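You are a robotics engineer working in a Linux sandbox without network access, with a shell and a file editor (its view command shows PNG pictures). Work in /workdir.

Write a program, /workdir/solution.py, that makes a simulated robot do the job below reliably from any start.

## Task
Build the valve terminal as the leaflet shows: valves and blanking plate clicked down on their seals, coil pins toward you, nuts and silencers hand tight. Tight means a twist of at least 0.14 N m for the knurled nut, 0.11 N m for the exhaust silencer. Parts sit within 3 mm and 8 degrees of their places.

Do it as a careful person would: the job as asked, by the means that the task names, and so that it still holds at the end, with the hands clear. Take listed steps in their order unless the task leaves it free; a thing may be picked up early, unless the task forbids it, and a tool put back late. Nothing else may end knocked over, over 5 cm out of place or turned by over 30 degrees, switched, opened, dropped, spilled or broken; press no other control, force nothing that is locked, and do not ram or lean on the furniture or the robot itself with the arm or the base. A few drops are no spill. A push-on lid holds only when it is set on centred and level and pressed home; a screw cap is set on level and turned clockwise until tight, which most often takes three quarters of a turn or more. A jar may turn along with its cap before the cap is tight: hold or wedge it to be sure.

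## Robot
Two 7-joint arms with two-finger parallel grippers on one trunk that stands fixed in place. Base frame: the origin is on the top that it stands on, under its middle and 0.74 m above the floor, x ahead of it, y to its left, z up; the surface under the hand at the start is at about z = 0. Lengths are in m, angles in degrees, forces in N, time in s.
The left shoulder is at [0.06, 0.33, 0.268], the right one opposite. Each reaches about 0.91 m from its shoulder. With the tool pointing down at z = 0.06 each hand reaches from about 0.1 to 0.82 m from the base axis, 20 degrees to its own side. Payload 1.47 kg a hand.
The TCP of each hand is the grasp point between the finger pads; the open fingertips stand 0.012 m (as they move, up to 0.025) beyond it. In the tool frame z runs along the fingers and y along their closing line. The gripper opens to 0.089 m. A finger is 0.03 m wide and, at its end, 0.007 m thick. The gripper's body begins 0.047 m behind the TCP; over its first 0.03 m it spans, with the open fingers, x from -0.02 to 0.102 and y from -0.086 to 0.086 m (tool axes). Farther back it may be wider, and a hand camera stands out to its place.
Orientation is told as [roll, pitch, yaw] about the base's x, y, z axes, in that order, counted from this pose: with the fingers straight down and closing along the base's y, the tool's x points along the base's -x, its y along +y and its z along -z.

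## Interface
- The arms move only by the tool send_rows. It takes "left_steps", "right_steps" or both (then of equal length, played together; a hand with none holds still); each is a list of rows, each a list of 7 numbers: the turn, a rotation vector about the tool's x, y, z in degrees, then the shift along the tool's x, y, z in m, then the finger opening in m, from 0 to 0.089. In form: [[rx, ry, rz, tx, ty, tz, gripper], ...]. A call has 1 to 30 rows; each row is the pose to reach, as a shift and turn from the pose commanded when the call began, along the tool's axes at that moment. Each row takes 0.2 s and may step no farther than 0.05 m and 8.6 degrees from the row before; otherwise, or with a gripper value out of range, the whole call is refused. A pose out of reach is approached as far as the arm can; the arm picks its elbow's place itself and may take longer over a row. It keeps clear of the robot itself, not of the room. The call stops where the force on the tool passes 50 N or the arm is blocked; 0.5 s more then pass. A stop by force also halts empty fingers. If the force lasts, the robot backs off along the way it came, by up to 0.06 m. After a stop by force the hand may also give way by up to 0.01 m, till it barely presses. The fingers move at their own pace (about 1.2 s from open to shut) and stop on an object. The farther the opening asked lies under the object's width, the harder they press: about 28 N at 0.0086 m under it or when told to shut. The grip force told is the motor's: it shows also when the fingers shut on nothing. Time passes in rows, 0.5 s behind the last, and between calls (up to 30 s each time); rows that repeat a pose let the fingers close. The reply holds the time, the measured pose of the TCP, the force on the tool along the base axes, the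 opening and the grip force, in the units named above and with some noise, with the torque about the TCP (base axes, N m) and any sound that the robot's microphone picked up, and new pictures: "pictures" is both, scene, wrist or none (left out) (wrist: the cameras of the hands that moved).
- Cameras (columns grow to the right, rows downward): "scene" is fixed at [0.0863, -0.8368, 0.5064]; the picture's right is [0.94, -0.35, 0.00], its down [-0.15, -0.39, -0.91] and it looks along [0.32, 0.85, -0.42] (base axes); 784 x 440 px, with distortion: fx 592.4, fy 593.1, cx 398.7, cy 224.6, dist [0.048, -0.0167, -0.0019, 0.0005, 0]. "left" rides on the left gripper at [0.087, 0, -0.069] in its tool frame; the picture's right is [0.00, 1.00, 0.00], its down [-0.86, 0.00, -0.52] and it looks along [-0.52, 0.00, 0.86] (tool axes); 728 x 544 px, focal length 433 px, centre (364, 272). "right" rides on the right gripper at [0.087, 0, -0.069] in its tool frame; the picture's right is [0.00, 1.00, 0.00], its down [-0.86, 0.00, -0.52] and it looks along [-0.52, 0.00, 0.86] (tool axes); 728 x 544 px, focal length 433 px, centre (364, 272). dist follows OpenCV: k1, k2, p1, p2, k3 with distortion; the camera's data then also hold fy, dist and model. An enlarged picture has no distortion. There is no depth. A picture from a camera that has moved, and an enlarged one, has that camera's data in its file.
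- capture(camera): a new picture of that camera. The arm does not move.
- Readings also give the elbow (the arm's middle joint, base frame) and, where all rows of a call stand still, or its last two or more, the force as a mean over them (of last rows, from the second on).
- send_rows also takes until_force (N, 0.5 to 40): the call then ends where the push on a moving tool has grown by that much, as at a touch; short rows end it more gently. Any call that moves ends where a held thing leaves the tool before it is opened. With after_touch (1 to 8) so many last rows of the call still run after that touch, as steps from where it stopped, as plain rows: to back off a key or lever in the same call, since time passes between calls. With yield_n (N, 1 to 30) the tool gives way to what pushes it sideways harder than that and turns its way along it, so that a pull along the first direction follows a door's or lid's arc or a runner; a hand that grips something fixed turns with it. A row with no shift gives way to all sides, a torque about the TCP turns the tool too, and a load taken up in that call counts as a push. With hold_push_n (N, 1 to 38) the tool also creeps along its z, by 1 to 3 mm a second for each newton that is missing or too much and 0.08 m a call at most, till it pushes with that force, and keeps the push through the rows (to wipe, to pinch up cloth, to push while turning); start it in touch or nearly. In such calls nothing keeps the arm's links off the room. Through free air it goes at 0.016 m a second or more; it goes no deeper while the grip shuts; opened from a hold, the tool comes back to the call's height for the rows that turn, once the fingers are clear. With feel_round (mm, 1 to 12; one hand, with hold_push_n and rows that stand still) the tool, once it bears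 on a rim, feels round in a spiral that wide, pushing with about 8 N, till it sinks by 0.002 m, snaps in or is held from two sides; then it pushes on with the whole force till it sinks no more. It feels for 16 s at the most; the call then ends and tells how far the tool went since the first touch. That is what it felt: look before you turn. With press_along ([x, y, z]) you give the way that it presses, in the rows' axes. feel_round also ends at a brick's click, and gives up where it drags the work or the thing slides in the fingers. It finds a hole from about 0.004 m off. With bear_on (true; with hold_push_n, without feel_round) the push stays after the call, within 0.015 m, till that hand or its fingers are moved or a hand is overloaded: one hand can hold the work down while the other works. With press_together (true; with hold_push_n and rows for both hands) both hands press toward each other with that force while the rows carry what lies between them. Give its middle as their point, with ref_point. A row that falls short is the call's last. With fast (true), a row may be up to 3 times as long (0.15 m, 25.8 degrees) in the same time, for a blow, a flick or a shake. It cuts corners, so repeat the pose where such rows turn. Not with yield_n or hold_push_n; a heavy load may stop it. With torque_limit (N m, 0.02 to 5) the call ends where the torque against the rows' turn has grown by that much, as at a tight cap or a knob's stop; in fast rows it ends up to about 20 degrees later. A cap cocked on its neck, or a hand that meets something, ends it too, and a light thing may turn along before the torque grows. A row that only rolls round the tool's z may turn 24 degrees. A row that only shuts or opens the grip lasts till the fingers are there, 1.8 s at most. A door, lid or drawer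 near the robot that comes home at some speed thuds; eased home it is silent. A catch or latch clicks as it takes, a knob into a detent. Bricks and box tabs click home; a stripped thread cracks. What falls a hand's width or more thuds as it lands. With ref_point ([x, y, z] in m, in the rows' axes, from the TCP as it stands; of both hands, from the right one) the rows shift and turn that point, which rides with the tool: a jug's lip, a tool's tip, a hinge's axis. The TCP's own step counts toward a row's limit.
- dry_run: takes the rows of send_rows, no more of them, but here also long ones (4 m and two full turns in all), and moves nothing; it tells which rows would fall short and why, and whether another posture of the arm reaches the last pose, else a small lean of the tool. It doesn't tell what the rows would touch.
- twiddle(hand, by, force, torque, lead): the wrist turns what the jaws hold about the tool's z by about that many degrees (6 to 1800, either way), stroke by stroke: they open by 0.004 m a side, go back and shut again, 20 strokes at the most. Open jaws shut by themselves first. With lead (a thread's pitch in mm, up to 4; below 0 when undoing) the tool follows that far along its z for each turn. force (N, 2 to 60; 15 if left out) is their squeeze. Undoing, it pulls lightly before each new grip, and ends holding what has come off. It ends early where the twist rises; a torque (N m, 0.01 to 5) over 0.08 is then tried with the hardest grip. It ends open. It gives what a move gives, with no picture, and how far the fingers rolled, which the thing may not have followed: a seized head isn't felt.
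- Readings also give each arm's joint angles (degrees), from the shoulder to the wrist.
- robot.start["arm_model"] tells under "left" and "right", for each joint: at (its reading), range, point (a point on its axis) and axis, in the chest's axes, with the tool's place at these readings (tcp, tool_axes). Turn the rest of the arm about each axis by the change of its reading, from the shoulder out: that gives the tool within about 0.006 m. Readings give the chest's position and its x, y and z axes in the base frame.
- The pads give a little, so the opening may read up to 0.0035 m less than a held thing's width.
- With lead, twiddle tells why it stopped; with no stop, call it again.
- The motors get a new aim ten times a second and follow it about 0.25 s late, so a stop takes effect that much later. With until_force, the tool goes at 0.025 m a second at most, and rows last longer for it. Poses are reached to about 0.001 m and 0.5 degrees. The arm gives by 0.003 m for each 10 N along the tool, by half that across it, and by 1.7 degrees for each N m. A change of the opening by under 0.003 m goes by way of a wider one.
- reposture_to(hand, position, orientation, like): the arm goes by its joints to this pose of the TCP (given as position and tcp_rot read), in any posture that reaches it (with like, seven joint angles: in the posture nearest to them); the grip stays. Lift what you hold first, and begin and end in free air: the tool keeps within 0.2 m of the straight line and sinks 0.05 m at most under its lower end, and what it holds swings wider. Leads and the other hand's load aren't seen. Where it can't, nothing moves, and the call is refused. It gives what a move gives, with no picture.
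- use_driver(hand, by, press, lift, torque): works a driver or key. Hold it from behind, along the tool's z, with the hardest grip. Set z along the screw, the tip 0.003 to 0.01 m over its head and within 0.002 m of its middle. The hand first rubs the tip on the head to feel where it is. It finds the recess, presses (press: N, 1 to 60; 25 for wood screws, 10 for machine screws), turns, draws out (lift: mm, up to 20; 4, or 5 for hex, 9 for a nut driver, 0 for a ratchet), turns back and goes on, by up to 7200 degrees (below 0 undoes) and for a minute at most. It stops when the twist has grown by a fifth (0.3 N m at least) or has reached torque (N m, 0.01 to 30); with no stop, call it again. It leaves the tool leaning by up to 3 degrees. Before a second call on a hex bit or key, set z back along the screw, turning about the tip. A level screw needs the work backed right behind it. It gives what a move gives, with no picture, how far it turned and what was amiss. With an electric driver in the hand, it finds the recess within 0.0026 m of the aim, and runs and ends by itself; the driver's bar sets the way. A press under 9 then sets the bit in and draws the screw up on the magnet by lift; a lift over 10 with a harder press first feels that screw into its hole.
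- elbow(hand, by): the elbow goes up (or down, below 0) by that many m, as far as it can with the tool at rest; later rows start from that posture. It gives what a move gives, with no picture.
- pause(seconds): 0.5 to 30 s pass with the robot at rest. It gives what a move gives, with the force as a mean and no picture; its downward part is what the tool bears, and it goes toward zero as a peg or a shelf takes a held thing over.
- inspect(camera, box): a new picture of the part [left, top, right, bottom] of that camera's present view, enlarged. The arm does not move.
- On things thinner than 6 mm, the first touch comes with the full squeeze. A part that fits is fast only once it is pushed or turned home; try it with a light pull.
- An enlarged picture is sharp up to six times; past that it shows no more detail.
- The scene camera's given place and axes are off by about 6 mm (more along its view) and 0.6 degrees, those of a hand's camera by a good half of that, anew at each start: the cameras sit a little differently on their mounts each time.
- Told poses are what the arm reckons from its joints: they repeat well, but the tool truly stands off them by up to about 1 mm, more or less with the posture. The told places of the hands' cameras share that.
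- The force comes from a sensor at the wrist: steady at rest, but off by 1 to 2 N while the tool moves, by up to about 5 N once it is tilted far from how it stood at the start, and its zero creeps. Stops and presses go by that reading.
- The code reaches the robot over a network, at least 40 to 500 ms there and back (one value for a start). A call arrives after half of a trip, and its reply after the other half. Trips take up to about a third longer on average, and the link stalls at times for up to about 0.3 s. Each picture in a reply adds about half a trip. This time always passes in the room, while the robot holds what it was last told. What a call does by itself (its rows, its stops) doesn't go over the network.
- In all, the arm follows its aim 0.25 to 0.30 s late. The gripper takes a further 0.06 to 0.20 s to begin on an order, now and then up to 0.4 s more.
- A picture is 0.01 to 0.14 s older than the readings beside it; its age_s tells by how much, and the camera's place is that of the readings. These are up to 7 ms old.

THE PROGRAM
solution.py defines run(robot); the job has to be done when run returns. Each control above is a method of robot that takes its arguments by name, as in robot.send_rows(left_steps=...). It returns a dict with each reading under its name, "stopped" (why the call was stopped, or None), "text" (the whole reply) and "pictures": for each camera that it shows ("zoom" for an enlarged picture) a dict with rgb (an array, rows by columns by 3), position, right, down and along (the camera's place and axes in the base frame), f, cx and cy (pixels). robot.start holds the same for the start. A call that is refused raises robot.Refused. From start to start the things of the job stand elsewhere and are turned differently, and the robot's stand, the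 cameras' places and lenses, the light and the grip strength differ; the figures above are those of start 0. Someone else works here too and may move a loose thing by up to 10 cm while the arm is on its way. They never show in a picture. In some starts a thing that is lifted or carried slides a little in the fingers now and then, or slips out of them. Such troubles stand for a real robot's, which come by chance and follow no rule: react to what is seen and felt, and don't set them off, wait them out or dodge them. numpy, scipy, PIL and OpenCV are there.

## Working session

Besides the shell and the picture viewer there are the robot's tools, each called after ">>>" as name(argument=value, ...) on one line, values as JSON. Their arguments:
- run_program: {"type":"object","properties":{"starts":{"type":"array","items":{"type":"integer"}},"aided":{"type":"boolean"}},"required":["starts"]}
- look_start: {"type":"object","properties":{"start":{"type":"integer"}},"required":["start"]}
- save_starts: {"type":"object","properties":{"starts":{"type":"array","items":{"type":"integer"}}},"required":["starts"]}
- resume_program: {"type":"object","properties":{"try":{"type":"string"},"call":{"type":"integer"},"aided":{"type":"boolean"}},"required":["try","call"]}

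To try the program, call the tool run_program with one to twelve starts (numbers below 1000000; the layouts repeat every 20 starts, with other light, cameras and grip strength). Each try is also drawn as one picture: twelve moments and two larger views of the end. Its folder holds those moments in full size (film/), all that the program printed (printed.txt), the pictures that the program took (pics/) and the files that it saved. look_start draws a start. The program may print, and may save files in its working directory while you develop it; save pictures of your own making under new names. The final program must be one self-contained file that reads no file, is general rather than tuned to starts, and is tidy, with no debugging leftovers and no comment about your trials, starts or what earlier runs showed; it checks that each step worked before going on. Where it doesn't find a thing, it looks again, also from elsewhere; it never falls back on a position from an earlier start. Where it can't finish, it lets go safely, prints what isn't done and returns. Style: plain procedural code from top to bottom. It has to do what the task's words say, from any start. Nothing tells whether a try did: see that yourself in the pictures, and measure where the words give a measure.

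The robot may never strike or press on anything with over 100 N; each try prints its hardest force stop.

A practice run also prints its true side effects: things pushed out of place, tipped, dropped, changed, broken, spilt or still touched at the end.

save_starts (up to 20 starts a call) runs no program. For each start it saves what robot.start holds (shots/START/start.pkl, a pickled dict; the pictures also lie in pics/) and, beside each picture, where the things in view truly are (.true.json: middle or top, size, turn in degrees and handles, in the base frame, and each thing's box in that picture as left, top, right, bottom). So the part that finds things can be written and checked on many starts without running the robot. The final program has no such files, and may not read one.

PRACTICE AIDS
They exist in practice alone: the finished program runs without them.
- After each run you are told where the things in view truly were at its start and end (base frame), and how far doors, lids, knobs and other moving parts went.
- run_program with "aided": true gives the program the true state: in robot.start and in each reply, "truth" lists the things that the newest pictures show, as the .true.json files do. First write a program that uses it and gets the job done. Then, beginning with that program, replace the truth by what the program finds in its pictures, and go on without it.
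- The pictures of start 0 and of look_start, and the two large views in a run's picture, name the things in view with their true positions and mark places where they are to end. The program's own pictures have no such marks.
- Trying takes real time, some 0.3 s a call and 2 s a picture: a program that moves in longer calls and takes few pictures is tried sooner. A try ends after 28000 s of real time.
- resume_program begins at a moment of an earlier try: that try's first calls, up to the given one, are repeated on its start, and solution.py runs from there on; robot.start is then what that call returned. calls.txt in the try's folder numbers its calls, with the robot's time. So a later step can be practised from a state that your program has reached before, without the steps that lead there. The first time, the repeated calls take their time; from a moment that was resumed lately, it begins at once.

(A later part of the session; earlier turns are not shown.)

>>> run_program(starts=[40,41,42,45,49,32,33,37])

```text
start 40: the program ran to its end; ended at 1590 s after 682 calls; force stops 0; side effects: none; picture: runs/015_start40/film.png
truly, at the start (base frame, m): seal plate middle [0.22, 0.094, 0.012], turned -90.0 degrees; solenoid coil middle [0.407, -0.164, 0.014], turned -32.0 degrees; seal plate middle [0.22, 0.032, 0.012], turned -90.0 degrees; solenoid coil middle [0.283, -0.281, 0.014], turned 153.0 degrees; seal plate middle [0.22, -0.03, 0.012], turned -90.0 degrees; seal plate middle [0.22, -0.092, 0.012], turned -90.0 degrees; solenoid coil middle [0.099, -0.237, 0.014], turned 2.0 degrees; seal plate middle [0.22, -0.154, 0.012], turned -90.0 degrees; solenoid coil middle [0.356, -0.233, 0.014], turned 1.0 degrees; switching valve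 middle [0.408, 0.185, 0.033], turned 59.0 degrees; knurled nut middle [0.137, -0.051, 0.006], turned -52.0 degrees; switching valve middle [0.21, 0.366, 0.033], turned -127.0 degrees; knurled nut middle [0.129, -0.163, 0.006], turned -179.0 degrees; blanking plate middle [0.323, 0.176, 0.009], turned 35.0 degrees; switching valve middle [0.489, 0.241, 0.033], turned -108.0 degrees; knurled nut middle [0.456, 0.106, 0.006], turned 89.0 degrees
truly, at the end (base frame, m): seal plate middle [0.34, -0.101, 0.032], turned -90.0 degrees; solenoid coil middle [0.346, 0.042, 0.078], turned -92.0 degrees; solenoid coil middle [0.348, -0.066, 0.079], turned -91.0 degrees; seal plate middle [0.34, 0.006, 0.032], turned -90.0 degrees; seal plate middle [0.34, -0.03, 0.032], turned -90.0 degrees; solenoid coil middle [0.347, -0.16, 0.045], turned 90.0 degrees; seal plate middle [0.34, -0.066, 0.032], turned -90.0 degrees; solenoid coil middle [0.346, 0.006, 0.078], turned -92.0 degrees; switching valve middle [0.34, 0.042, 0.068], turned -92.0 degrees; knurled nut middle [0.349, 0.006, 0.097], turned -13.0 degrees; switching valve middle [0.34, 0.006, 0.068], turned -92.0 degrees; knurled nut middle [0.346, -0.096, 0.044], turned -76.0 degrees; blanking plate middle [0.34, -0.03, 0.044], turned -90.0 degrees; switching valve middle [0.341, -0.066, 0.069], turned -92.0 degrees; knurled nut middle [0.349, 0.042, 0.097], turned 68.0 degrees; switching valve middle [0.34, -0.149, 0.046], turned 90.0 degrees
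Not done: grey nut, brown silencer, brown silencer

start 41: the program ran to its end; ended at 1703 s after 660 calls; force stops 0; side effects: none; picture: runs/015_start41/film.png
truly, at the start (base frame, m): seal plate middle [0.2, 0.204, 0.012], turned -88.0 degrees; solenoid coil middle [0.237, -0.178, 0.014], turned -34.0 degrees; seal plate middle [0.202, 0.142, 0.012], turned -88.0 degrees; seal plate middle [0.204, 0.08, 0.012], turned -88.0 degrees; seal plate middle [0.206, 0.018, 0.012], turned -88.0 degrees; solenoid coil middle [0.575, -0.2, 0.014], turned -71.0 degrees; seal plate middle [0.207, -0.044, 0.012], turned -88.0 degrees; solenoid coil middle [0.276, -0.111, 0.014], turned 138.0 degrees; switching valve middle [0.265, 0.053, 0.033], turned -9.0 degrees; knurled nut middle [0.411, -0.081, 0.006], turned -63.0 degrees; switching valve middle [0.423, 0.152, 0.033], turned -163.0 degrees; knurled nut middle [0.145, -0.008, 0.006], turned 1.0 degrees; blanking plate middle [0.452, 0.373, 0.009], turned -58.0 degrees; switching valve middle [0.415, 0.3, 0.033], turned -117.0 degrees; knurled nut middle [0.52, -0.213, 0.006], turned 56.0 degrees; switching valve middle [0.179, 0.406, 0.033], turned 99.0 degrees
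truly, at the end (base frame, m): seal plate middle [0.34, -0.002, 0.032], turned -90.0 degrees; solenoid coil middle [0.345, 0.106, 0.078], turned -91.0 degrees; seal plate middle [0.34, 0.142, 0.032], turned -90.0 degrees; solenoid coil middle [0.346, -0.002, 0.078], turned -94.0 degrees; solenoid coil middle [0.346, 0.034, 0.078], turned -93.0 degrees; solenoid coil middle [0.346, 0.141, 0.078], turned -91.0 degrees; switching valve middle [0.34, 0.142, 0.068], turned -92.0 degrees; knurled nut middle [0.349, 0.142, 0.097], turned -67.0 degrees; switching valve middle [0.34, 0.106, 0.068], turned -92.0 degrees; knurled nut middle [0.349, 0.106, 0.097], turned 34.0 degrees; blanking plate middle [0.34, 0.07, 0.044], turned -90.0 degrees; switching valve middle [0.34, 0.034, 0.068], turned -92.0 degrees; knurled nut middle [0.349, -0.002, 0.097], turned 74.0 degrees; switching valve middle [0.34, -0.002, 0.068], turned -92.0 degrees; knurled nut middle [0.349, 0.034, 0.097], turned 82.0 degrees; exhaust silencer middle [0.34, 0.192, 0.046], turned -38.0 degrees
The terminal is built.

start 42: the program ran to its end; ended at 1732 s after 624 calls; force stops 0; side effects: none; picture: runs/015_start42/film.png
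truly, at the start (base frame, m): seal plate middle [0.286, 0.198, 0.012], turned -94.0 degrees; seal plate middle [0.282, 0.136, 0.012], turned -94.0 degrees; seal plate middle [0.277, 0.074, 0.012], turned -94.0 degrees; seal plate middle [0.273, 0.012, 0.012], turned -94.0 degrees; solenoid coil middle [0.462, -0.024, 0.014], turned -139.0 degrees; seal plate middle [0.268, -0.05, 0.012], turned -94.0 degrees; solenoid coil middle [0.489, -0.309, 0.014], turned 126.0 degrees; switching valve middle [0.199, 0.185, 0.033], turned -122.0 degrees; knurled nut middle [0.186, 0.353, 0.006], turned -143.0 degrees; switching valve middle [0.24, 0.4, 0.033], turned 3.0 degrees; knurled nut middle [0.296, 0.367, 0.006], turned 27.0 degrees; blanking plate middle [0.44, 0.289, 0.009], turned -38.0 degrees; switching valve middle [0.438, 0.476, 0.033], turned -23.0 degrees; knurled nut middle [0.187, 0.058, 0.006], turned -45.0 degrees; switching valve middle [0.366, 0.4, 0.033], turned 106.0 degrees; knurled nut middle [0.385, 0.277, 0.006], turned 161.0 degrees
truly, at the end (base frame, m): seal plate middle [0.39, -0.002, 0.032], turned -90.0 degrees; solenoid coil middle [0.396, 0.034, 0.078], turned -92.0 degrees; seal plate middle [0.39, 0.142, 0.032], turned -90.0 degrees; solenoid coil middle [0.396, 0.105, 0.078], turned -90.0 degrees; solenoid coil middle [0.396, 0.142, 0.078], turned -91.0 degrees; solenoid coil middle [0.396, -0.002, 0.078], turned -92.0 degrees; switching valve middle [0.39, 0.142, 0.068], turned -92.0 degrees; knurled nut middle [0.399, -0.002, 0.097], turned 142.0 degrees; switching valve middle [0.39, 0.106, 0.068], turned -92.0 degrees; knurled nut middle [0.399, 0.034, 0.097], turned -44.0 degrees; blanking plate middle [0.39, 0.07, 0.044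], turned -90.0 degrees; switching valve middle [0.39, 0.034, 0.068], turned -92.0 degrees; knurled nut middle [0.399, 0.106, 0.097], turned -27.0 degrees; switching valve middle [0.39, -0.002, 0.068], turned -92.0 degrees; knurled nut middle [0.399, 0.142, 0.097], turned 122.0 degrees; exhaust silencer middle [0.39, -0.052, 0.046], turned -101.0 degrees
The terminal is built.

start 45: the program ran to its end; ended at 1585 s after 538 calls; force stops 0; side effects: none; picture: runs/015_start45/film.png
truly, at the start (base frame, m): seal plate middle [0.22, 0.194, 0.012], turned -90.0 degrees; solenoid coil middle [0.278, 0.125, 0.014], turned -170.0 degrees; seal plate middle [0.22, 0.132, 0.012], turned -90.0 degrees; solenoid coil middle [0.34, -0.17, 0.014], turned 77.0 degrees; seal plate middle [0.22, 0.07, 0.012], turned -90.0 degrees; seal plate middle [0.22, 0.008, 0.012], turned -90.0 degrees; solenoid coil middle [0.413, 0.109, 0.014], turned 177.0 degrees; seal plate middle [0.22, -0.054, 0.012], turned -90.0 degrees; solenoid coil middle [0.299, -0.279, 0.014], turned 41.0 degrees; switching valve middle [0.313, 0.448, 0.033], turned -77.0 degrees; knurled nut middle [0.434, 0.219, 0.006], turned 42.0 degrees; switching valve middle [0.132, 0.13, 0.033], turned 59.0 degrees; knurled nut middle [0.413, 0.018, 0.006], turned 75.0 degrees; blanking plate middle [0.558, 0.333, 0.009], turned 122.0 degrees; switching valve middle [0.28, 0.188, 0.033], turned -14.0 degrees; knurled nut middle [0.415, 0.287, 0.006], turned -106.0 degrees
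truly, at the end (base frame, m): seal plate middle [0.34, -0.002, 0.032], turned -90.0 degrees; solenoid coil middle [0.346, 0.142, 0.078], turned -92.0 degrees; seal plate middle [0.34, 0.142, 0.032], turned -90.0 degrees; solenoid coil middle [0.346, 0.034, 0.078], turned -90.0 degrees; seal plate middle [0.34, 0.106, 0.032], turned -90.0 degrees; seal plate middle [0.34, 0.07, 0.032], turned -89.0 degrees; solenoid coil middle [0.347, 0.106, 0.078], turned -93.0 degrees; solenoid coil middle [0.346, -0.002, 0.078], turned -92.0 degrees; switching valve middle [0.34, 0.142, 0.068], turned -92.0 degrees; knurled nut middle [0.349, 0.142, 0.097], turned 18.0 degrees; switching valve middle [0.34, 0.106, 0.068], turned -92.0 degrees; knurled nut middle [0.349, 0.106, 0.097], turned 106.0 degrees; blanking plate middle [0.34, 0.07, 0.044], turned 90.0 degrees; switching valve middle [0.34, 0.034, 0.068], turned -92.0 degrees; knurled nut middle [0.349, -0.002, 0.097], turned -172.0 degrees; switching valve middle [0.34, -0.002, 0.068], turned -92.0 degrees
The terminal is built.

start 49: the program ran to its end; ended at 1802 s after 593 calls; force stops 0; side effects: none; picture: runs/015_start49/film.png
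truly, at the start (base frame, m): seal plate middle [0.242, 0.249, 0.012], turned -80.0 degrees; solenoid coil middle [0.545, -0.161, 0.014], turned 72.0 degrees; seal plate middle [0.252, 0.188, 0.012], turned -80.0 degrees; solenoid coil middle [0.282, -0.132, 0.014], turned -35.0 degrees; seal plate middle [0.263, 0.127, 0.012], turned -80.0 degrees; seal plate middle [0.273, 0.066, 0.012], turned -80.0 degrees; solenoid coil middle [0.399, -0.149, 0.014], turned -62.0 degrees; seal plate middle [0.284, 0.005, 0.012], turned -80.0 degrees; solenoid coil middle [0.46, -0.252, 0.014], turned -40.0 degrees; switching valve middle [0.468, 0.38, 0.033], turned -167.0 degrees; knurled nut middle [0.434, -0.063, 0.006], turned 78.0 degrees; switching valve middle [0.179, 0.386, 0.033], turned -1.0 degrees; knurled nut middle [0.479, 0.033, 0.006], turned 66.0 degrees; blanking plate middle [0.473, 0.462, 0.009], turned -98.0 degrees; switching valve middle [0.531, 0.376, 0.033], turned -149.0 degrees; knurled nut middle [0.473, -0.058, 0.006], turned -142.0 degrees
truly, at the end (base frame, m): seal plate middle [0.39, 0.048, 0.032], turned -91.0 degrees; solenoid coil middle [0.395, 0.084, 0.078], turned -91.0 degrees; seal plate middle [0.39, 0.192, 0.032], turned -90.0 degrees; solenoid coil middle [0.396, 0.156, 0.078], turned -93.0 degrees; solenoid coil middle [0.395, 0.192, 0.078], turned -92.0 degrees; solenoid coil middle [0.396, 0.047, 0.078], turned -89.0 degrees; switching valve middle [0.39, 0.192, 0.068], turned -92.0 degrees; knurled nut middle [0.399, 0.156, 0.097], turned 79.0 degrees; switching valve middle [0.39, 0.156, 0.068], turned -92.0 degrees; knurled nut middle [0.399, 0.192, 0.097], turned 72.0 degrees; blanking plate middle [0.39, 0.12, 0.044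], turned -90.0 degrees; switching valve middle [0.39, 0.084, 0.068], turned -92.0 degrees; knurled nut middle [0.399, 0.084, 0.097], turned -150.0 degrees; switching valve middle [0.39, 0.048, 0.068], turned -92.0 degrees; knurled nut middle [0.399, 0.048, 0.097], turned 83.0 degrees; exhaust silencer middle [0.39, -0.002, 0.046], turned 161.0 degrees
The terminal is built.

start 32: the program ran to its end; ended at 1467 s after 525 calls; force stops 0; side effects: none; picture: runs/015_start32/film.png
truly, at the start (base frame, m): seal plate middle [0.26, 0.351, 0.012], turned -90.0 degrees; solenoid coil middle [0.326, -0.059, 0.014], turned 102.0 degrees; seal plate middle [0.26, 0.289, 0.012], turned -90.0 degrees; solenoid coil middle [0.342, 0.036, 0.014], turned -130.0 degrees; seal plate middle [0.261, 0.227, 0.012], turned -90.0 degrees; seal plate middle [0.261, 0.165, 0.012], turned -90.0 degrees; solenoid coil middle [0.328, 0.203, 0.014], turned 2.0 degrees; seal plate middle [0.262, 0.103, 0.012], turned -90.0 degrees; solenoid coil middle [0.135, 0.032, 0.014], turned 27.0 degrees; switching valve middle [0.139, 0.562, 0.033], turned 53.0 degrees; knurled nut middle [0.48, 0.256, 0.006], turned 180.0 degrees; switching valve middle [0.342, 0.496, 0.033], turned -106.0 degrees; knurled nut middle [0.467, 0.44, 0.006], turned 73.0 degrees; blanking plate middle [0.301, 0.566, 0.009], turned 168.0 degrees; switching valve middle [0.169, 0.4, 0.033], turned -53.0 degrees; knurled nut middle [0.473, 0.308, 0.006], turned 34.0 degrees
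truly, at the end (base frame, m): seal plate middle [0.39, 0.149, 0.032], turned -90.0 degrees; solenoid coil middle [0.396, 0.183, 0.078], turned -91.0 degrees; seal plate middle [0.39, 0.292, 0.032], turned -90.0 degrees; solenoid coil middle [0.396, 0.256, 0.078], turned -92.0 degrees; solenoid coil middle [0.396, 0.292, 0.078], turned -92.0 degrees; solenoid coil middle [0.396, 0.148, 0.078], turned -91.0 degrees; switching valve middle [0.39, 0.292, 0.068], turned -92.0 degrees; knurled nut middle [0.399, 0.256, 0.097], turned -161.0 degrees; switching valve middle [0.39, 0.256, 0.068], turned -92.0 degrees; knurled nut middle [0.399, 0.148, 0.097], turned 17.0 degrees; blanking plate middle [0.39, 0.22, 0.044], turned 90.0 degrees; switching valve middle [0.39, 0.184, 0.068], turned -92.0 degrees; knurled nut middle [0.399, 0.292, 0.097], turned 58.0 degrees; switching valve middle [0.39, 0.148, 0.068], turned -92.0 degrees; knurled nut middle [0.398, 0.184, 0.097], turned 139.0 degrees; exhaust silencer middle [0.39, 0.098, 0.046], turned 22.0 degrees
The terminal is built.

start 33: the program ran to its end; ended at 1663 s after 551 calls; force stops 0; side effects: none; picture: runs/015_start33/film.png
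truly, at the start (base frame, m): seal plate middle [0.27, 0.044, 0.012], turned -90.0 degrees; solenoid coil middle [0.201, -0.26, 0.014], turned -155.0 degrees; seal plate middle [0.27, -0.018, 0.012], turned -90.0 degrees; solenoid coil middle [0.262, -0.378, 0.014], turned 129.0 degrees; seal plate middle [0.27, -0.08, 0.012], turned -90.0 degrees; seal plate middle [0.27, -0.142, 0.012], turned -90.0 degrees; solenoid coil middle [0.401, -0.317, 0.014], turned 126.0 degrees; seal plate middle [0.27, -0.204, 0.012], turned -90.0 degrees; solenoid coil middle [0.331, -0.308, 0.014], turned -113.0 degrees; switching valve middle [0.142, -0.073, 0.033], turned -90.0 degrees; knurled nut middle [0.33, -0.04, 0.006], turned 107.0 degrees; switching valve middle [0.464, -0.009, 0.033], turned 103.0 degrees; knurled nut middle [0.533, 0.163, 0.006], turned -111.0 degrees; blanking plate middle [0.283, 0.155, 0.009], turned -143.0 degrees; switching valve middle [0.191, 0.103, 0.033], turned 104.0 degrees; knurled nut middle [0.489, 0.203, 0.006], turned -44.0 degrees
truly, at the end (base frame, m): seal plate middle [0.39, -0.152, 0.032], turned -89.0 degrees; solenoid coil middle [0.396, -0.116, 0.078], turned -92.0 degrees; seal plate middle [0.39, -0.007, 0.032], turned -90.0 degrees; solenoid coil middle [0.397, -0.152, 0.078], turned -93.0 degrees; seal plate middle [0.39, -0.043, 0.032], turned -90.0 degrees; solenoid coil middle [0.396, -0.044, 0.078], turned -90.0 degrees; solenoid coil middle [0.396, -0.008, 0.078], turned -93.0 degrees; switching valve middle [0.39, -0.008, 0.068], turned -92.0 degrees; knurled nut middle [0.399, -0.008, 0.097], turned 60.0 degrees; switching valve middle [0.39, -0.044, 0.068], turned -92.0 degrees; knurled nut middle [0.399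, -0.044, 0.097], turned -147.0 degrees; blanking plate middle [0.39, -0.08, 0.044], turned -90.0 degrees; switching valve middle [0.39, -0.116, 0.068], turned -92.0 degrees; knurled nut middle [0.399, -0.116, 0.097], turned -87.0 degrees; switching valve middle [0.39, -0.152, 0.068], turned -92.0 degrees; knurled nut middle [0.399, -0.152, 0.097], turned -168.0 degrees
The terminal is built.

start 37: the program ran to its end; ended at 1470 s after 552 calls; force stops 0; side effects: none; picture: runs/015_start37/film.png
truly, at the start (base frame, m): seal plate middle [0.335, 0.408, 0.012], turned -104.0 degrees; solenoid coil middle [0.299, 0.069, 0.014], turned 12.0 degrees; seal plate middle [0.32, 0.347, 0.012], turned -104.0 degrees; solenoid coil middle [0.13, -0.062, 0.014], turned -8.0 degrees; seal plate middle [0.306, 0.287, 0.012], turned -104.0 degrees; seal plate middle [0.291, 0.227, 0.012], turned -104.0 degrees; solenoid coil middle [0.23, -0.055, 0.014], turned -27.0 degrees; seal plate middle [0.276, 0.167, 0.012], turned -104.0 degrees; solenoid coil middle [0.362, 0.017, 0.014], turned -66.0 degrees; switching valve middle [0.439, 0.439, 0.033], turned 0.0 degrees; knurled nut middle [0.235, 0.503, 0.006], turned 124.0 degrees; switching valve middle [0.624, 0.495, 0.033], turned -22.0 degrees; knurled nut middle [0.473, 0.061, 0.006], turned 27.0 degrees; blanking plate middle [0.463, 0.539, 0.009], turned -58.0 degrees; switching valve middle [0.177, 0.433, 0.033], turned -29.0 degrees; knurled nut middle [0.465, 0.217, 0.006], turned 14.0 degrees
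truly, at the end (base frame, m): seal plate middle [0.39, 0.148, 0.032], turned 91.0 degrees; solenoid coil middle [0.396, 0.291, 0.078], turned -92.0 degrees; seal plate middle [0.39, 0.184, 0.032], turned -90.0 degrees; solenoid coil middle [0.395, 0.148, 0.078], turned -92.0 degrees; seal plate middle [0.39, 0.292, 0.032], turned -90.0 degrees; solenoid coil middle [0.397, 0.184, 0.078], turned -92.0 degrees; seal plate middle [0.39, 0.22, 0.032], turned -90.0 degrees; solenoid coil middle [0.396, 0.256, 0.078], turned -92.0 degrees; switching valve middle [0.39, 0.292, 0.068], turned -92.0 degrees; knurled nut middle [0.399, 0.148, 0.097], turned 45.0 degrees; switching valve middle [0.39, 0.256, 0.068], turned -92.0 degrees; knurled nut middle [0.399, 0.256, 0.097], turned 40.0 degrees; blanking plate middle [0.39, 0.22, 0.044], turned -90.0 degrees; switching valve middle [0.39, 0.184, 0.068], turned -92.0 degrees; knurled nut middle [0.399, 0.292, 0.097], turned 78.0 degrees; switching valve middle [0.39, 0.148, 0.068], turned -92.0 degrees
The terminal is built.
```

```bash
cd /workdir && ls && ls runs | tail -30 && python3 my/sum.py 015_start40 && tail -3 /tmp/mem.log
```

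```text
my
pics
runs
shots
solution.py
src
start0
009_start3
009_start5
010_start3
011_start3
012_start0
012_start4
012_start7
012_start8
013_start20
013_start21
013_start22
013_start25
013_start26
013_start29
013_start31
013_start35
014_start0
014_start1
014_start22
014_start3
014_start4
014_start7
015_start32
015_start33
015_start37
015_start40
015_start41
015_start42
015_start45
015_start49
runs/015_start40
  #130 5:blank t198 | D nohold ex.40/.43 D
  #198 7:valve t323 | P D
  #251 9:valve t407 | P D
  #349 13:coil t574 | P D
  #481 17:nut t1148 | P SLIP#490 ex.63 D ex.00/.58 D ex.00/.56 P*2 D ex.00/.32
Mem:            3984         689        3250          13         283        3295
Mem:            3984         345        3630          13         246        3638
Mem:            3984         350        3599          13         272        3633
```

```bash
cd /workdir && wc -l src/*.py && cat src/h_job.py
```

```text
  138 src/a_geom.py
  122 src/b_models.py
  188 src/c_fit.py
  246 src/d_scene.py
  211 src/e_move.py
  241 src/f_stock.py
  185 src/g_plan.py
  327 src/h_job.py
 1658 total
# ---------------------------------------------------------------- handling one part

SQUEEZE = {"seal": 6.0}
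# How far above its seat a part first meets the pins, the stem or the port.
ENTRY = {"seal": 12, "blank": 8, "valve": 8, "coil": 36, "nut": 9, "silencer": 11}
# The torque to tighten to (N m) and the length of the thread.
THREADS = {"nut": (0.2, 7.5), "silencer": (0.18, 5.0)}
LEAD = 1.25


def holding(cell, hand, width):
    return cell["reading"][hand + "_gripper_force"] > 4 and max(1, width - 5) < opening(cell, hand) < width + 3


def heard(cell, sound):
    return any(row.startswith("heard") and sound in row for row in cell["reading"]["text"].splitlines())


def measure_held(cell, part, view, sliding):
    """Find how the part sits in the fingers. Tells whether the picture bears that out."""
    tool, kind, fingers = view["fingers"][1], part["kind"], [view["fingers"]]
    views = [dict(view, open=np.ones_like(view["open"]))]
    guesses = [(*sweep(views, SHAPES[kind], tool @ part["held"], lattice(1.5, 0.5, tool[:3, :2].T), 0.6, fingers),
                [3, 1, 0.1, 0.2, 0.3])]
    for tilt in (0, -6, 6, -12, 12) if sliding else ():
        pose = moved(tool @ part["held"], tool @ shift(z=15), [0, 0, 0, 0, tilt, 0])
        score, pose = sweep(views, SHAPES[kind], pose, lattice(12, 1, tool[:3, 0:3:2].T), 0.6, fingers)
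        guesses.append((0.9 * score, pose, [5, 1, 5, 0.5, 10]))
    _, pose, freedom = max(guesses, key=first)
    pose, share = refine(views, SHAPES[kind], pose, np.array(freedom + [2 * (SYMMETRY[kind] > 1)]), (1.5, 1, 0.6), fingers, tool)
    note("held", share, likeness(views, kind, pose, fingers), "change", (inverse(tool) @ pose)[:3, 3] - part["held"][:3, 3], rotation_vector(inverse(tool) @ pose @ inverse(part["held"])), [g[0] for g in guesses])  #dbg
    part["held"] = inverse(tool) @ pose
    return share > 0.45 and likeness(views, kind, pose, fingers) > 0.6


def back_away(cell, hand, width):
    """Open the fingers a little and draw the hand back from what it held."""
    set_grip(cell, hand, width + 7)
    glide(cell, hand, cell["aim"][hand] @ shift(z=-20), 8)
    glide(cell, hand, cell["aim"][hand] @ shift(z=-45))


def comes_free(cell, hand):
    """Raise what the hand grips a little, with no more than a light pull. Tells whether it came along."""
    return glide(cell, hand, shift(z=12) @ cell["aim"][hand], 4, until_force=12)


def approach(cell, part, plan):
    """Go to the part and look at it once more. Gives the pose to grip it in, or None if it isn't as planned."""
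    hand, planned = plan["hand"], part["pose"]
    cell["grip"][hand] = min(WIDE, plan["width"] + PLAY)
    arrived = travel(cell, hand, stand_off(planned @ plan["grasp"], cell["grip"][hand]))
    view = look(cell, hand)
    take_stock(cell, [view], part)
    seen = any(other is part for other in cell["parts"])
    note("close look", arrived, seen, (part["pose"] - planned)[:3, 3], angle_between(planned, part["pose"]), truth_gap(cell, part["kind"], part["pose"]))  #dbg
    take = part["pose"] @ plan["grasp"]
    if not (arrived and seen) or apart(planned, part["pose"]) > 6 or angle_between(planned, part["pose"]) > 8:
        return None
    if clearance(obstacles(cell, part), take, gripper_boxes(cell["grip"][hand])) < -2:
        return None
    return shift(*(cell["aim"][hand] - view["fingers"][1])[:3, 3]) @ take


def started(part, plan):
    """Whether the part already stands on its pins, stem or port."""
    return plan["direct"] and in_line(part["kind"], part["pose"], plan["goal"], ENTRY[part["kind"]] + 1)


def pick_up(cell, part, plan, take):
    """Grip the part and, unless it is started on its seat, lift it. Tells whether the hand holds it."""
    hand, above = plan["hand"], cell["aim"][plan["hand"]]
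    if not glide(cell, hand, take, 5, until_force=7) and not plan["rough"]:
        if np.linalg.norm((cell["aim"][hand] - take)[:3, 3]) > 3:
            glide(cell, hand, above)
            return False
    set_grip(cell, hand, 0 if plan["rough"] else plan["width"] - SQUEEZE.get(part["kind"], 10.0))
    part["held"] = inverse(plan["grasp"])
    if plan["rough"]:
        plan["width"] = opening(cell, hand) + 1
    elif holding(cell, hand, plan["width"]):
        view = look(cell, hand)
        part["held"][2, 3] = (inverse(view["fingers"][1]) @ part["pose"])[2, 3]
        measure_held(cell, part, view, False)
    if holding(cell, hand, plan["width"]):
        if started(part, plan) or comes_free(cell, hand) and glide(cell, hand, above, 15):
            return True
    note("no hold", opening(cell, hand))  #dbg
    back_away(cell, hand, max(plan["width"], opening(cell, hand)))
    return False


def as_seen(cell, view, seat, others):
    """Where this view shows the seat, going by the edges of the manifold and the mounted parts near it."""
    things = [(SHAPES["manifold"], cell["manifold"])]
    things += [(SHAPES[part["kind"]], part["pose"]) for part in cell["parts"] if part["mounted"]]
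    edges = np.vstack([np.c_[apply(pose, shape["edges"][:, :3]),
                             (shape["edges"][:, 3:12].reshape(-1, 3) @ pose[:3, :3].T).reshape(-1, 9),
                             shape["edges"][:, 12]] for shape, pose in things])
    near = np.linalg.norm(edges[:, :2] - seat[:2, 3], axis=1) < (24 if seat[2, 3] > 50 else 65)
    marks = {"edges": edges[near], "corners": seat[None, :3, 3],
             "planes": [planes @ inverse(pose) for shape, pose in things for planes in shape["planes"]]}
    _, error = sweep([view], marks, np.eye(4), lattice(3, 0.5), 0.6, others)
    error, share = refine([view], marks, error, np.array([3, 3, 0.3, 0, 0, 0]), (1.2, 0.8, 0.6), others)
    note("marks", share, error[:3, 3])  #dbg
    return error @ seat if share > 0.4 else seat


def aim(cell, part, plan):
    """Bring the held part right above its goal, by what the camera shows of both. Gives the goal as seen, or None."""
    hand, kind, goal = plan["hand"], part["kind"], plan["goal"]
    moved_on = travel(cell, hand, shift(z=ENTRY[kind] + 22) @ goal @ inverse(part["held"]), part)
    for attempt in range(5):
        if not (moved_on and holding(cell, hand, plan["width"])):
            return None
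        view = look(cell, hand)
        if not measure_held(cell, part, view, True) and plan["direct"]:
            return None
        now = view["fingers"][1] @ part["held"]
        if plan["direct"] and attempt < 2:
            goal = as_seen(cell, view, plan["goal"], [view["fingers"], (SHAPES[kind], now)])
        note("off", (now - goal)[:3, 3], rotation_vector(now @ inverse(goal)))  #dbg
        over = shift(z=ENTRY[kind] + 6) @ goal
        straight = angle_between(now, over) < (1.5 if attempt else 0.7)
        if attempt == 4 or straight and attempt and apart(now, over) < (0.5 if plan["direct"] else 3):
            break
        gain = 0.6 if attempt and apart(now, over) < 1.5 else 1.0
        change = shift(*gain * (over - now)[:3, 3]) if straight else over @ inverse(now)
        moved_on = glide(cell, hand, change @ cell["aim"][hand], 5)
    return goal


def height_above(cell, hand, part, goal):
    return (tool_pose(cell, hand) @ part["held"] - goal)[2, 3]


def lower(cell, hand, part, goal, force, beyond):
    """Lower the part toward the goal, and so far beyond it, until it bears."""
    glide(cell, hand, shift(z=-height_above(cell, hand, part, goal) - beyond) @ cell["aim"][hand], 1.5, until_force=force)
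    note("lowered", (tool_pose(cell, hand) @ part["held"] - goal)[:3, 3], cell["reading"][hand + "_contact_force"])  #dbg


def feel_in(cell, hand, force):
    send(cell, hand, [cell["aim"][hand]] * 3, hold_push_n=force, feel_round=3)
    cell["aim"][hand] = tool_pose(cell, hand)


def slide_on(cell, part, plan, goal):
    """Thread a seal onto its pins or a coil onto its stem. Tells whether it went on."""
    hand, release = plan["hand"], shift(z=plan["short"]) @ goal
    lower(cell, hand, part, release, 5, 2)
    if height_above(cell, hand, part, release) > 2.5 and holding(cell, hand, plan["width"]):
        feel_in(cell, hand, 8)
        note("felt", (tool_pose(cell, hand) @ part["held"] - goal)[:3, 3])  #dbg
        glide(cell, hand, shift(z=max(0, -1 - height_above(cell, hand, part, release))) @ cell["aim"][hand], 3)
    return height_above(cell, hand, part, release) < 2.5


def click_down(cell, part, plan, goal):
    """Press a valve or the blanking plate onto its seal. Tells whether it latched."""
    hand = plan["hand"]
    lower(cell, hand, part, goal, 10, 5)
    for force in (15, 25):
        if not heard(cell, "snap") and holding(cell, hand, plan["width"]):
            feel_in(cell, hand, force)
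            note("felt", (tool_pose(cell, hand) @ part["held"] - goal)[:3, 3])  #dbg
    return heard(cell, "snap") or height_above(cell, hand, part, goal) < 1.5 and not comes_free(cell, hand)


def screw_tight(cell, part, plan, goal):
    """Start a nut or silencer on its thread and turn it clockwise. Tells whether it came tight."""
    hand, width, (torque, length) = plan["hand"], plan["width"], THREADS[part["kind"]]
    lower(cell, hand, part, goal, 3.5, 0)
    if height_above(cell, hand, part, goal) > length + 3 and holding(cell, hand, width):
        feel_in(cell, hand, 4)
        note("felt", (tool_pose(cell, hand) @ part["held"] - goal)[:3, 3])  #dbg
    if height_above(cell, hand, part, goal) > length + 3 or not holding(cell, hand, width):
        return False
    axis = cell["aim"][hand] @ shift(*part["held"][:2, 3])
    sweep_left = 160 + SIDE[hand] * cell["reading"][hand + "_joint angles"][6]
    send(cell, hand, [moved(cell["aim"][hand], axis, [0, 0, 0, 0, 0, angle]) for angle in np.arange(8, sweep_left, 8)],
         hold_push_n=3, torque_limit=torque)
    note("first", height_above(cell, hand, part, goal), cell["reading"][hand + "_contact_force"])  #dbg
    cell["aim"][hand][2, 3] = tool_pose(cell, hand)[2, 3]
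    set_grip(cell, hand, width + 7)
    grip_height = {"nut": 2.5, "silencer": 32}[part["kind"]] + tip_reach(width)
    for count, share in enumerate((1, 1, 1, 1, 1, 0.87, 0.77)):
        rise = max(length - 2 * LEAD * count, 2 * LEAD)
        ready = shift(*axis[:2, 3], goal[2, 3] + grip_height + rise) @ turn(z=bearing(hand, axis) + 220) @ DOWN
        send(cell, hand, line(hand, cell["aim"][hand], ready, 10, 18) + [ready], fast=True)
        if not command(cell, "twiddle", hand=hand, by=720, lead=LEAD, torque=share * torque):
            return False
        cell["aim"][hand], cell["grip"][hand] = tool_pose(cell, hand), opening(cell, hand)
        note("twiddle", extra(cell["reading"]), cell["reading"]["stopped"], tool_pose(cell, hand) @ DOWN)  #dbg
        if "rose to the torque" in cell["reading"]["text"] and 2 * LEAD * (count + 1) > length - 2:
            return True
    return False


FASTEN = {"seal": slide_on, "coil": slide_on, "valve": click_down, "blank": click_down,
          "nut": screw_tight, "silencer": screw_tight}


def sits(cell, view, part, seat):
    """Whether the view shows the part on its seat."""
    kind, others = part["kind"], nearby(known_things(cell, part), seat[:3, 3])
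    seat = as_seen(cell, view, seat, [(SHAPES[kind], seat)])
    _, pose = sweep([view], SHAPES[kind], seat, lattice(2, 0.5), 0.6, others)
    pose, share = refine([view], SHAPES[kind], pose, np.array([3, 3, 0.5, 2, 2, 5 * (SYMMETRY[kind] > 1)]), (1.5, 1, 0.7), others)
    note("sits", share, likeness([view], kind, pose, others), (pose - seat)[:3, 3], rotation_vector(pose @ inverse(seat)), truth_near(cell, kind, middle_of(kind, seat)))  #dbg
    return (share > 0.35 and apart(pose, seat) < 2.2 and angle_between(pose, seat) < 6
            and likeness([view], kind, pose, others) > 0.6)


def set_aside(cell, part, plan):
    """Put what the hand holds down on a free spot, just as it is held."""
    hand, width, cloud, now = plan["hand"], plan["width"], obstacles(cell, part), cell["aim"][plan["hand"]]
    low = shift(*-now[:2, 3], -lowest(now, gripper_boxes(width))) @ now
    leave = min((spot @ turn(z=angle) @ low for spot in free_spots(cell, hand, part) for angle in range(0, 360, 30)),
                key=lambda pose: strain(hand, pose) + crowding(cloud, [pose, pose @ shift(z=-65)], width, WIDE)
                + apart(pose, now) / 100 + angle_between(pose, now) / 90)
    if travel(cell, hand, shift(z=60) @ leave, part):
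        glide(cell, hand, leave, 3, until_force=4)
    note("set aside", cell["aim"][hand] @ DOWN)  #dbg


def put_down(cell, part, plan, goal):
    lower(cell, plan["hand"], part, goal, 4, 3)
    return True


def deliver(cell, part, plan):
    """Carry the held part to its goal and leave it there. Tells whether it is where the plan wanted it."""
    hand, width, placed = plan["hand"], plan["width"], False
    place = FASTEN[part["kind"]] if plan["direct"] else put_down
    for attempt in range(0 if plan["rough"] else 3):
        goal = plan["goal"] if started(part, plan) and not attempt else aim(cell, part, plan)
        placed = goal is not None and place(cell, part, plan, goal)
        if placed or not holding(cell, hand, width):
            break
        if not comes_free(cell, hand):
            set_grip(cell, hand, width + 7)
            break
    if not placed and holding(cell, hand, opening(cell, hand)):
        set_aside(cell, part, plan)
    back_away(cell, hand, max(width, opening(cell, hand) - 4))
    if placed and plan["direct"] and not sits(cell, look(cell, hand), part, plan["rest"]):
        return any(sits(cell, view, part, plan["rest"]) for view in look_round(cell, plan["rest"][:3, 3], 180))
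    return placed


def next_move(cell, parts, seat, failed):
    """The first of these parts that can be taken, and the plan for it."""
    for hand in SIDE:
        if twisted(cell, hand):
            park(cell, hand)
    for part in parts:
        plan = choose_plan(cell, part, seat, failed)
        if plan:
            return part, plan
    return None, None


def install(cell, kind, colour, seat):
    """Fetch a part of this sort and mount it on the seat. Tells whether that worked."""
    failed = []
    for _ in range(20):
        for entry in itertools.islice(cell["missing"], 4):
            search(cell, *entry)
        cell["missing"].clear()
        if not loose_parts(cell, kind, colour):
            search_everywhere(cell, kind, colour)
        parts = sorted(loose_parts(cell, kind, colour), key=lambda part: apart(part["pose"], seat))
        if parts and kind in SLIDES and in_line(kind, parts[0]["pose"], seat, 2.5):
            parts[0].update(pose=seat, mounted=True)
            return True
        part, plan = next_move(cell, parts, seat, failed)
        if plan is None:
            return False
        take = approach(cell, part, plan)
        held = take is not None and pick_up(cell, part, plan, take)
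        if not held:
            failed.append(part["pose"] @ plan["grasp"])
        if held and deliver(cell, part, plan):
            part.update(pose=plan["rest"], mounted=plan["direct"])
            if part["mounted"]:
                return True
        elif take is not None:
            forget(cell, part, cell["aim"][plan["hand"]][:3, 3])
    return False


# ---------------------------------------------------------------- the job

STATIONS = {"yellow": 2, "green": 1, "red": -1, "blue": -2}


def steps():
    """The leaflet's steps in order: the part, its colour and its seat on the manifold."""
    valves = [(colour, PITCH * station) for colour, station in STATIONS.items()]
    return ([("seal", "orange", shift(0, PITCH * station, DECK)) for station in range(2, -3, -1)]
            + [("blank", "grey", shift(0, 0, 34.4))]
            + [("valve", colour, shift(0, y, 34.4)) for colour, y in valves]
            + [("coil", "black", shift(9, y, 64.4)) for _, y in valves]
            + [("nut", "grey", shift(9, y, 91.3)) for _, y in valves]
            + [("silencer", "brown", shift(0, y, 19.3)) for y in (122, -122)])


def run(robot):
    cell = {"robot": robot, "reading": robot.start, "parts": [], "fixed": [(SHAPES["robot"], np.eye(4))],
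            "clutter": np.zeros((0, 3)), "backdrop": {}, "before": None, "missing": [],
            "mount": dict.fromkeys(SIDE, np.eye(4)), "tint": dict.fromkeys(SIDE), "grip": dict.fromkeys(SIDE, WIDE)}
    cell["aim"] = {hand: tool_pose(cell, hand) for hand in SIDE}
    left = steps()
    left, resumed = resume(cell, left)  #dbg
    if resumed or survey(cell):  #dbg if survey(cell):
        while left:
            kind, colour, seat = left[0]
            checkpoint(cell, left)  #dbg
            if colour not in HUES and not any(part["mounted"] for part in cell["parts"] if part["kind"] == kind):
                picture_terminal(cell)
            if not install(cell, kind, colour, cell["manifold"] @ seat):
                break
            left.pop(0)
    for hand in SIDE:
        park(cell, hand)
    print("Not done: " + ", ".join(f"{colour} {kind}" for kind, colour, _ in left) if left else "The terminal is built.")
```

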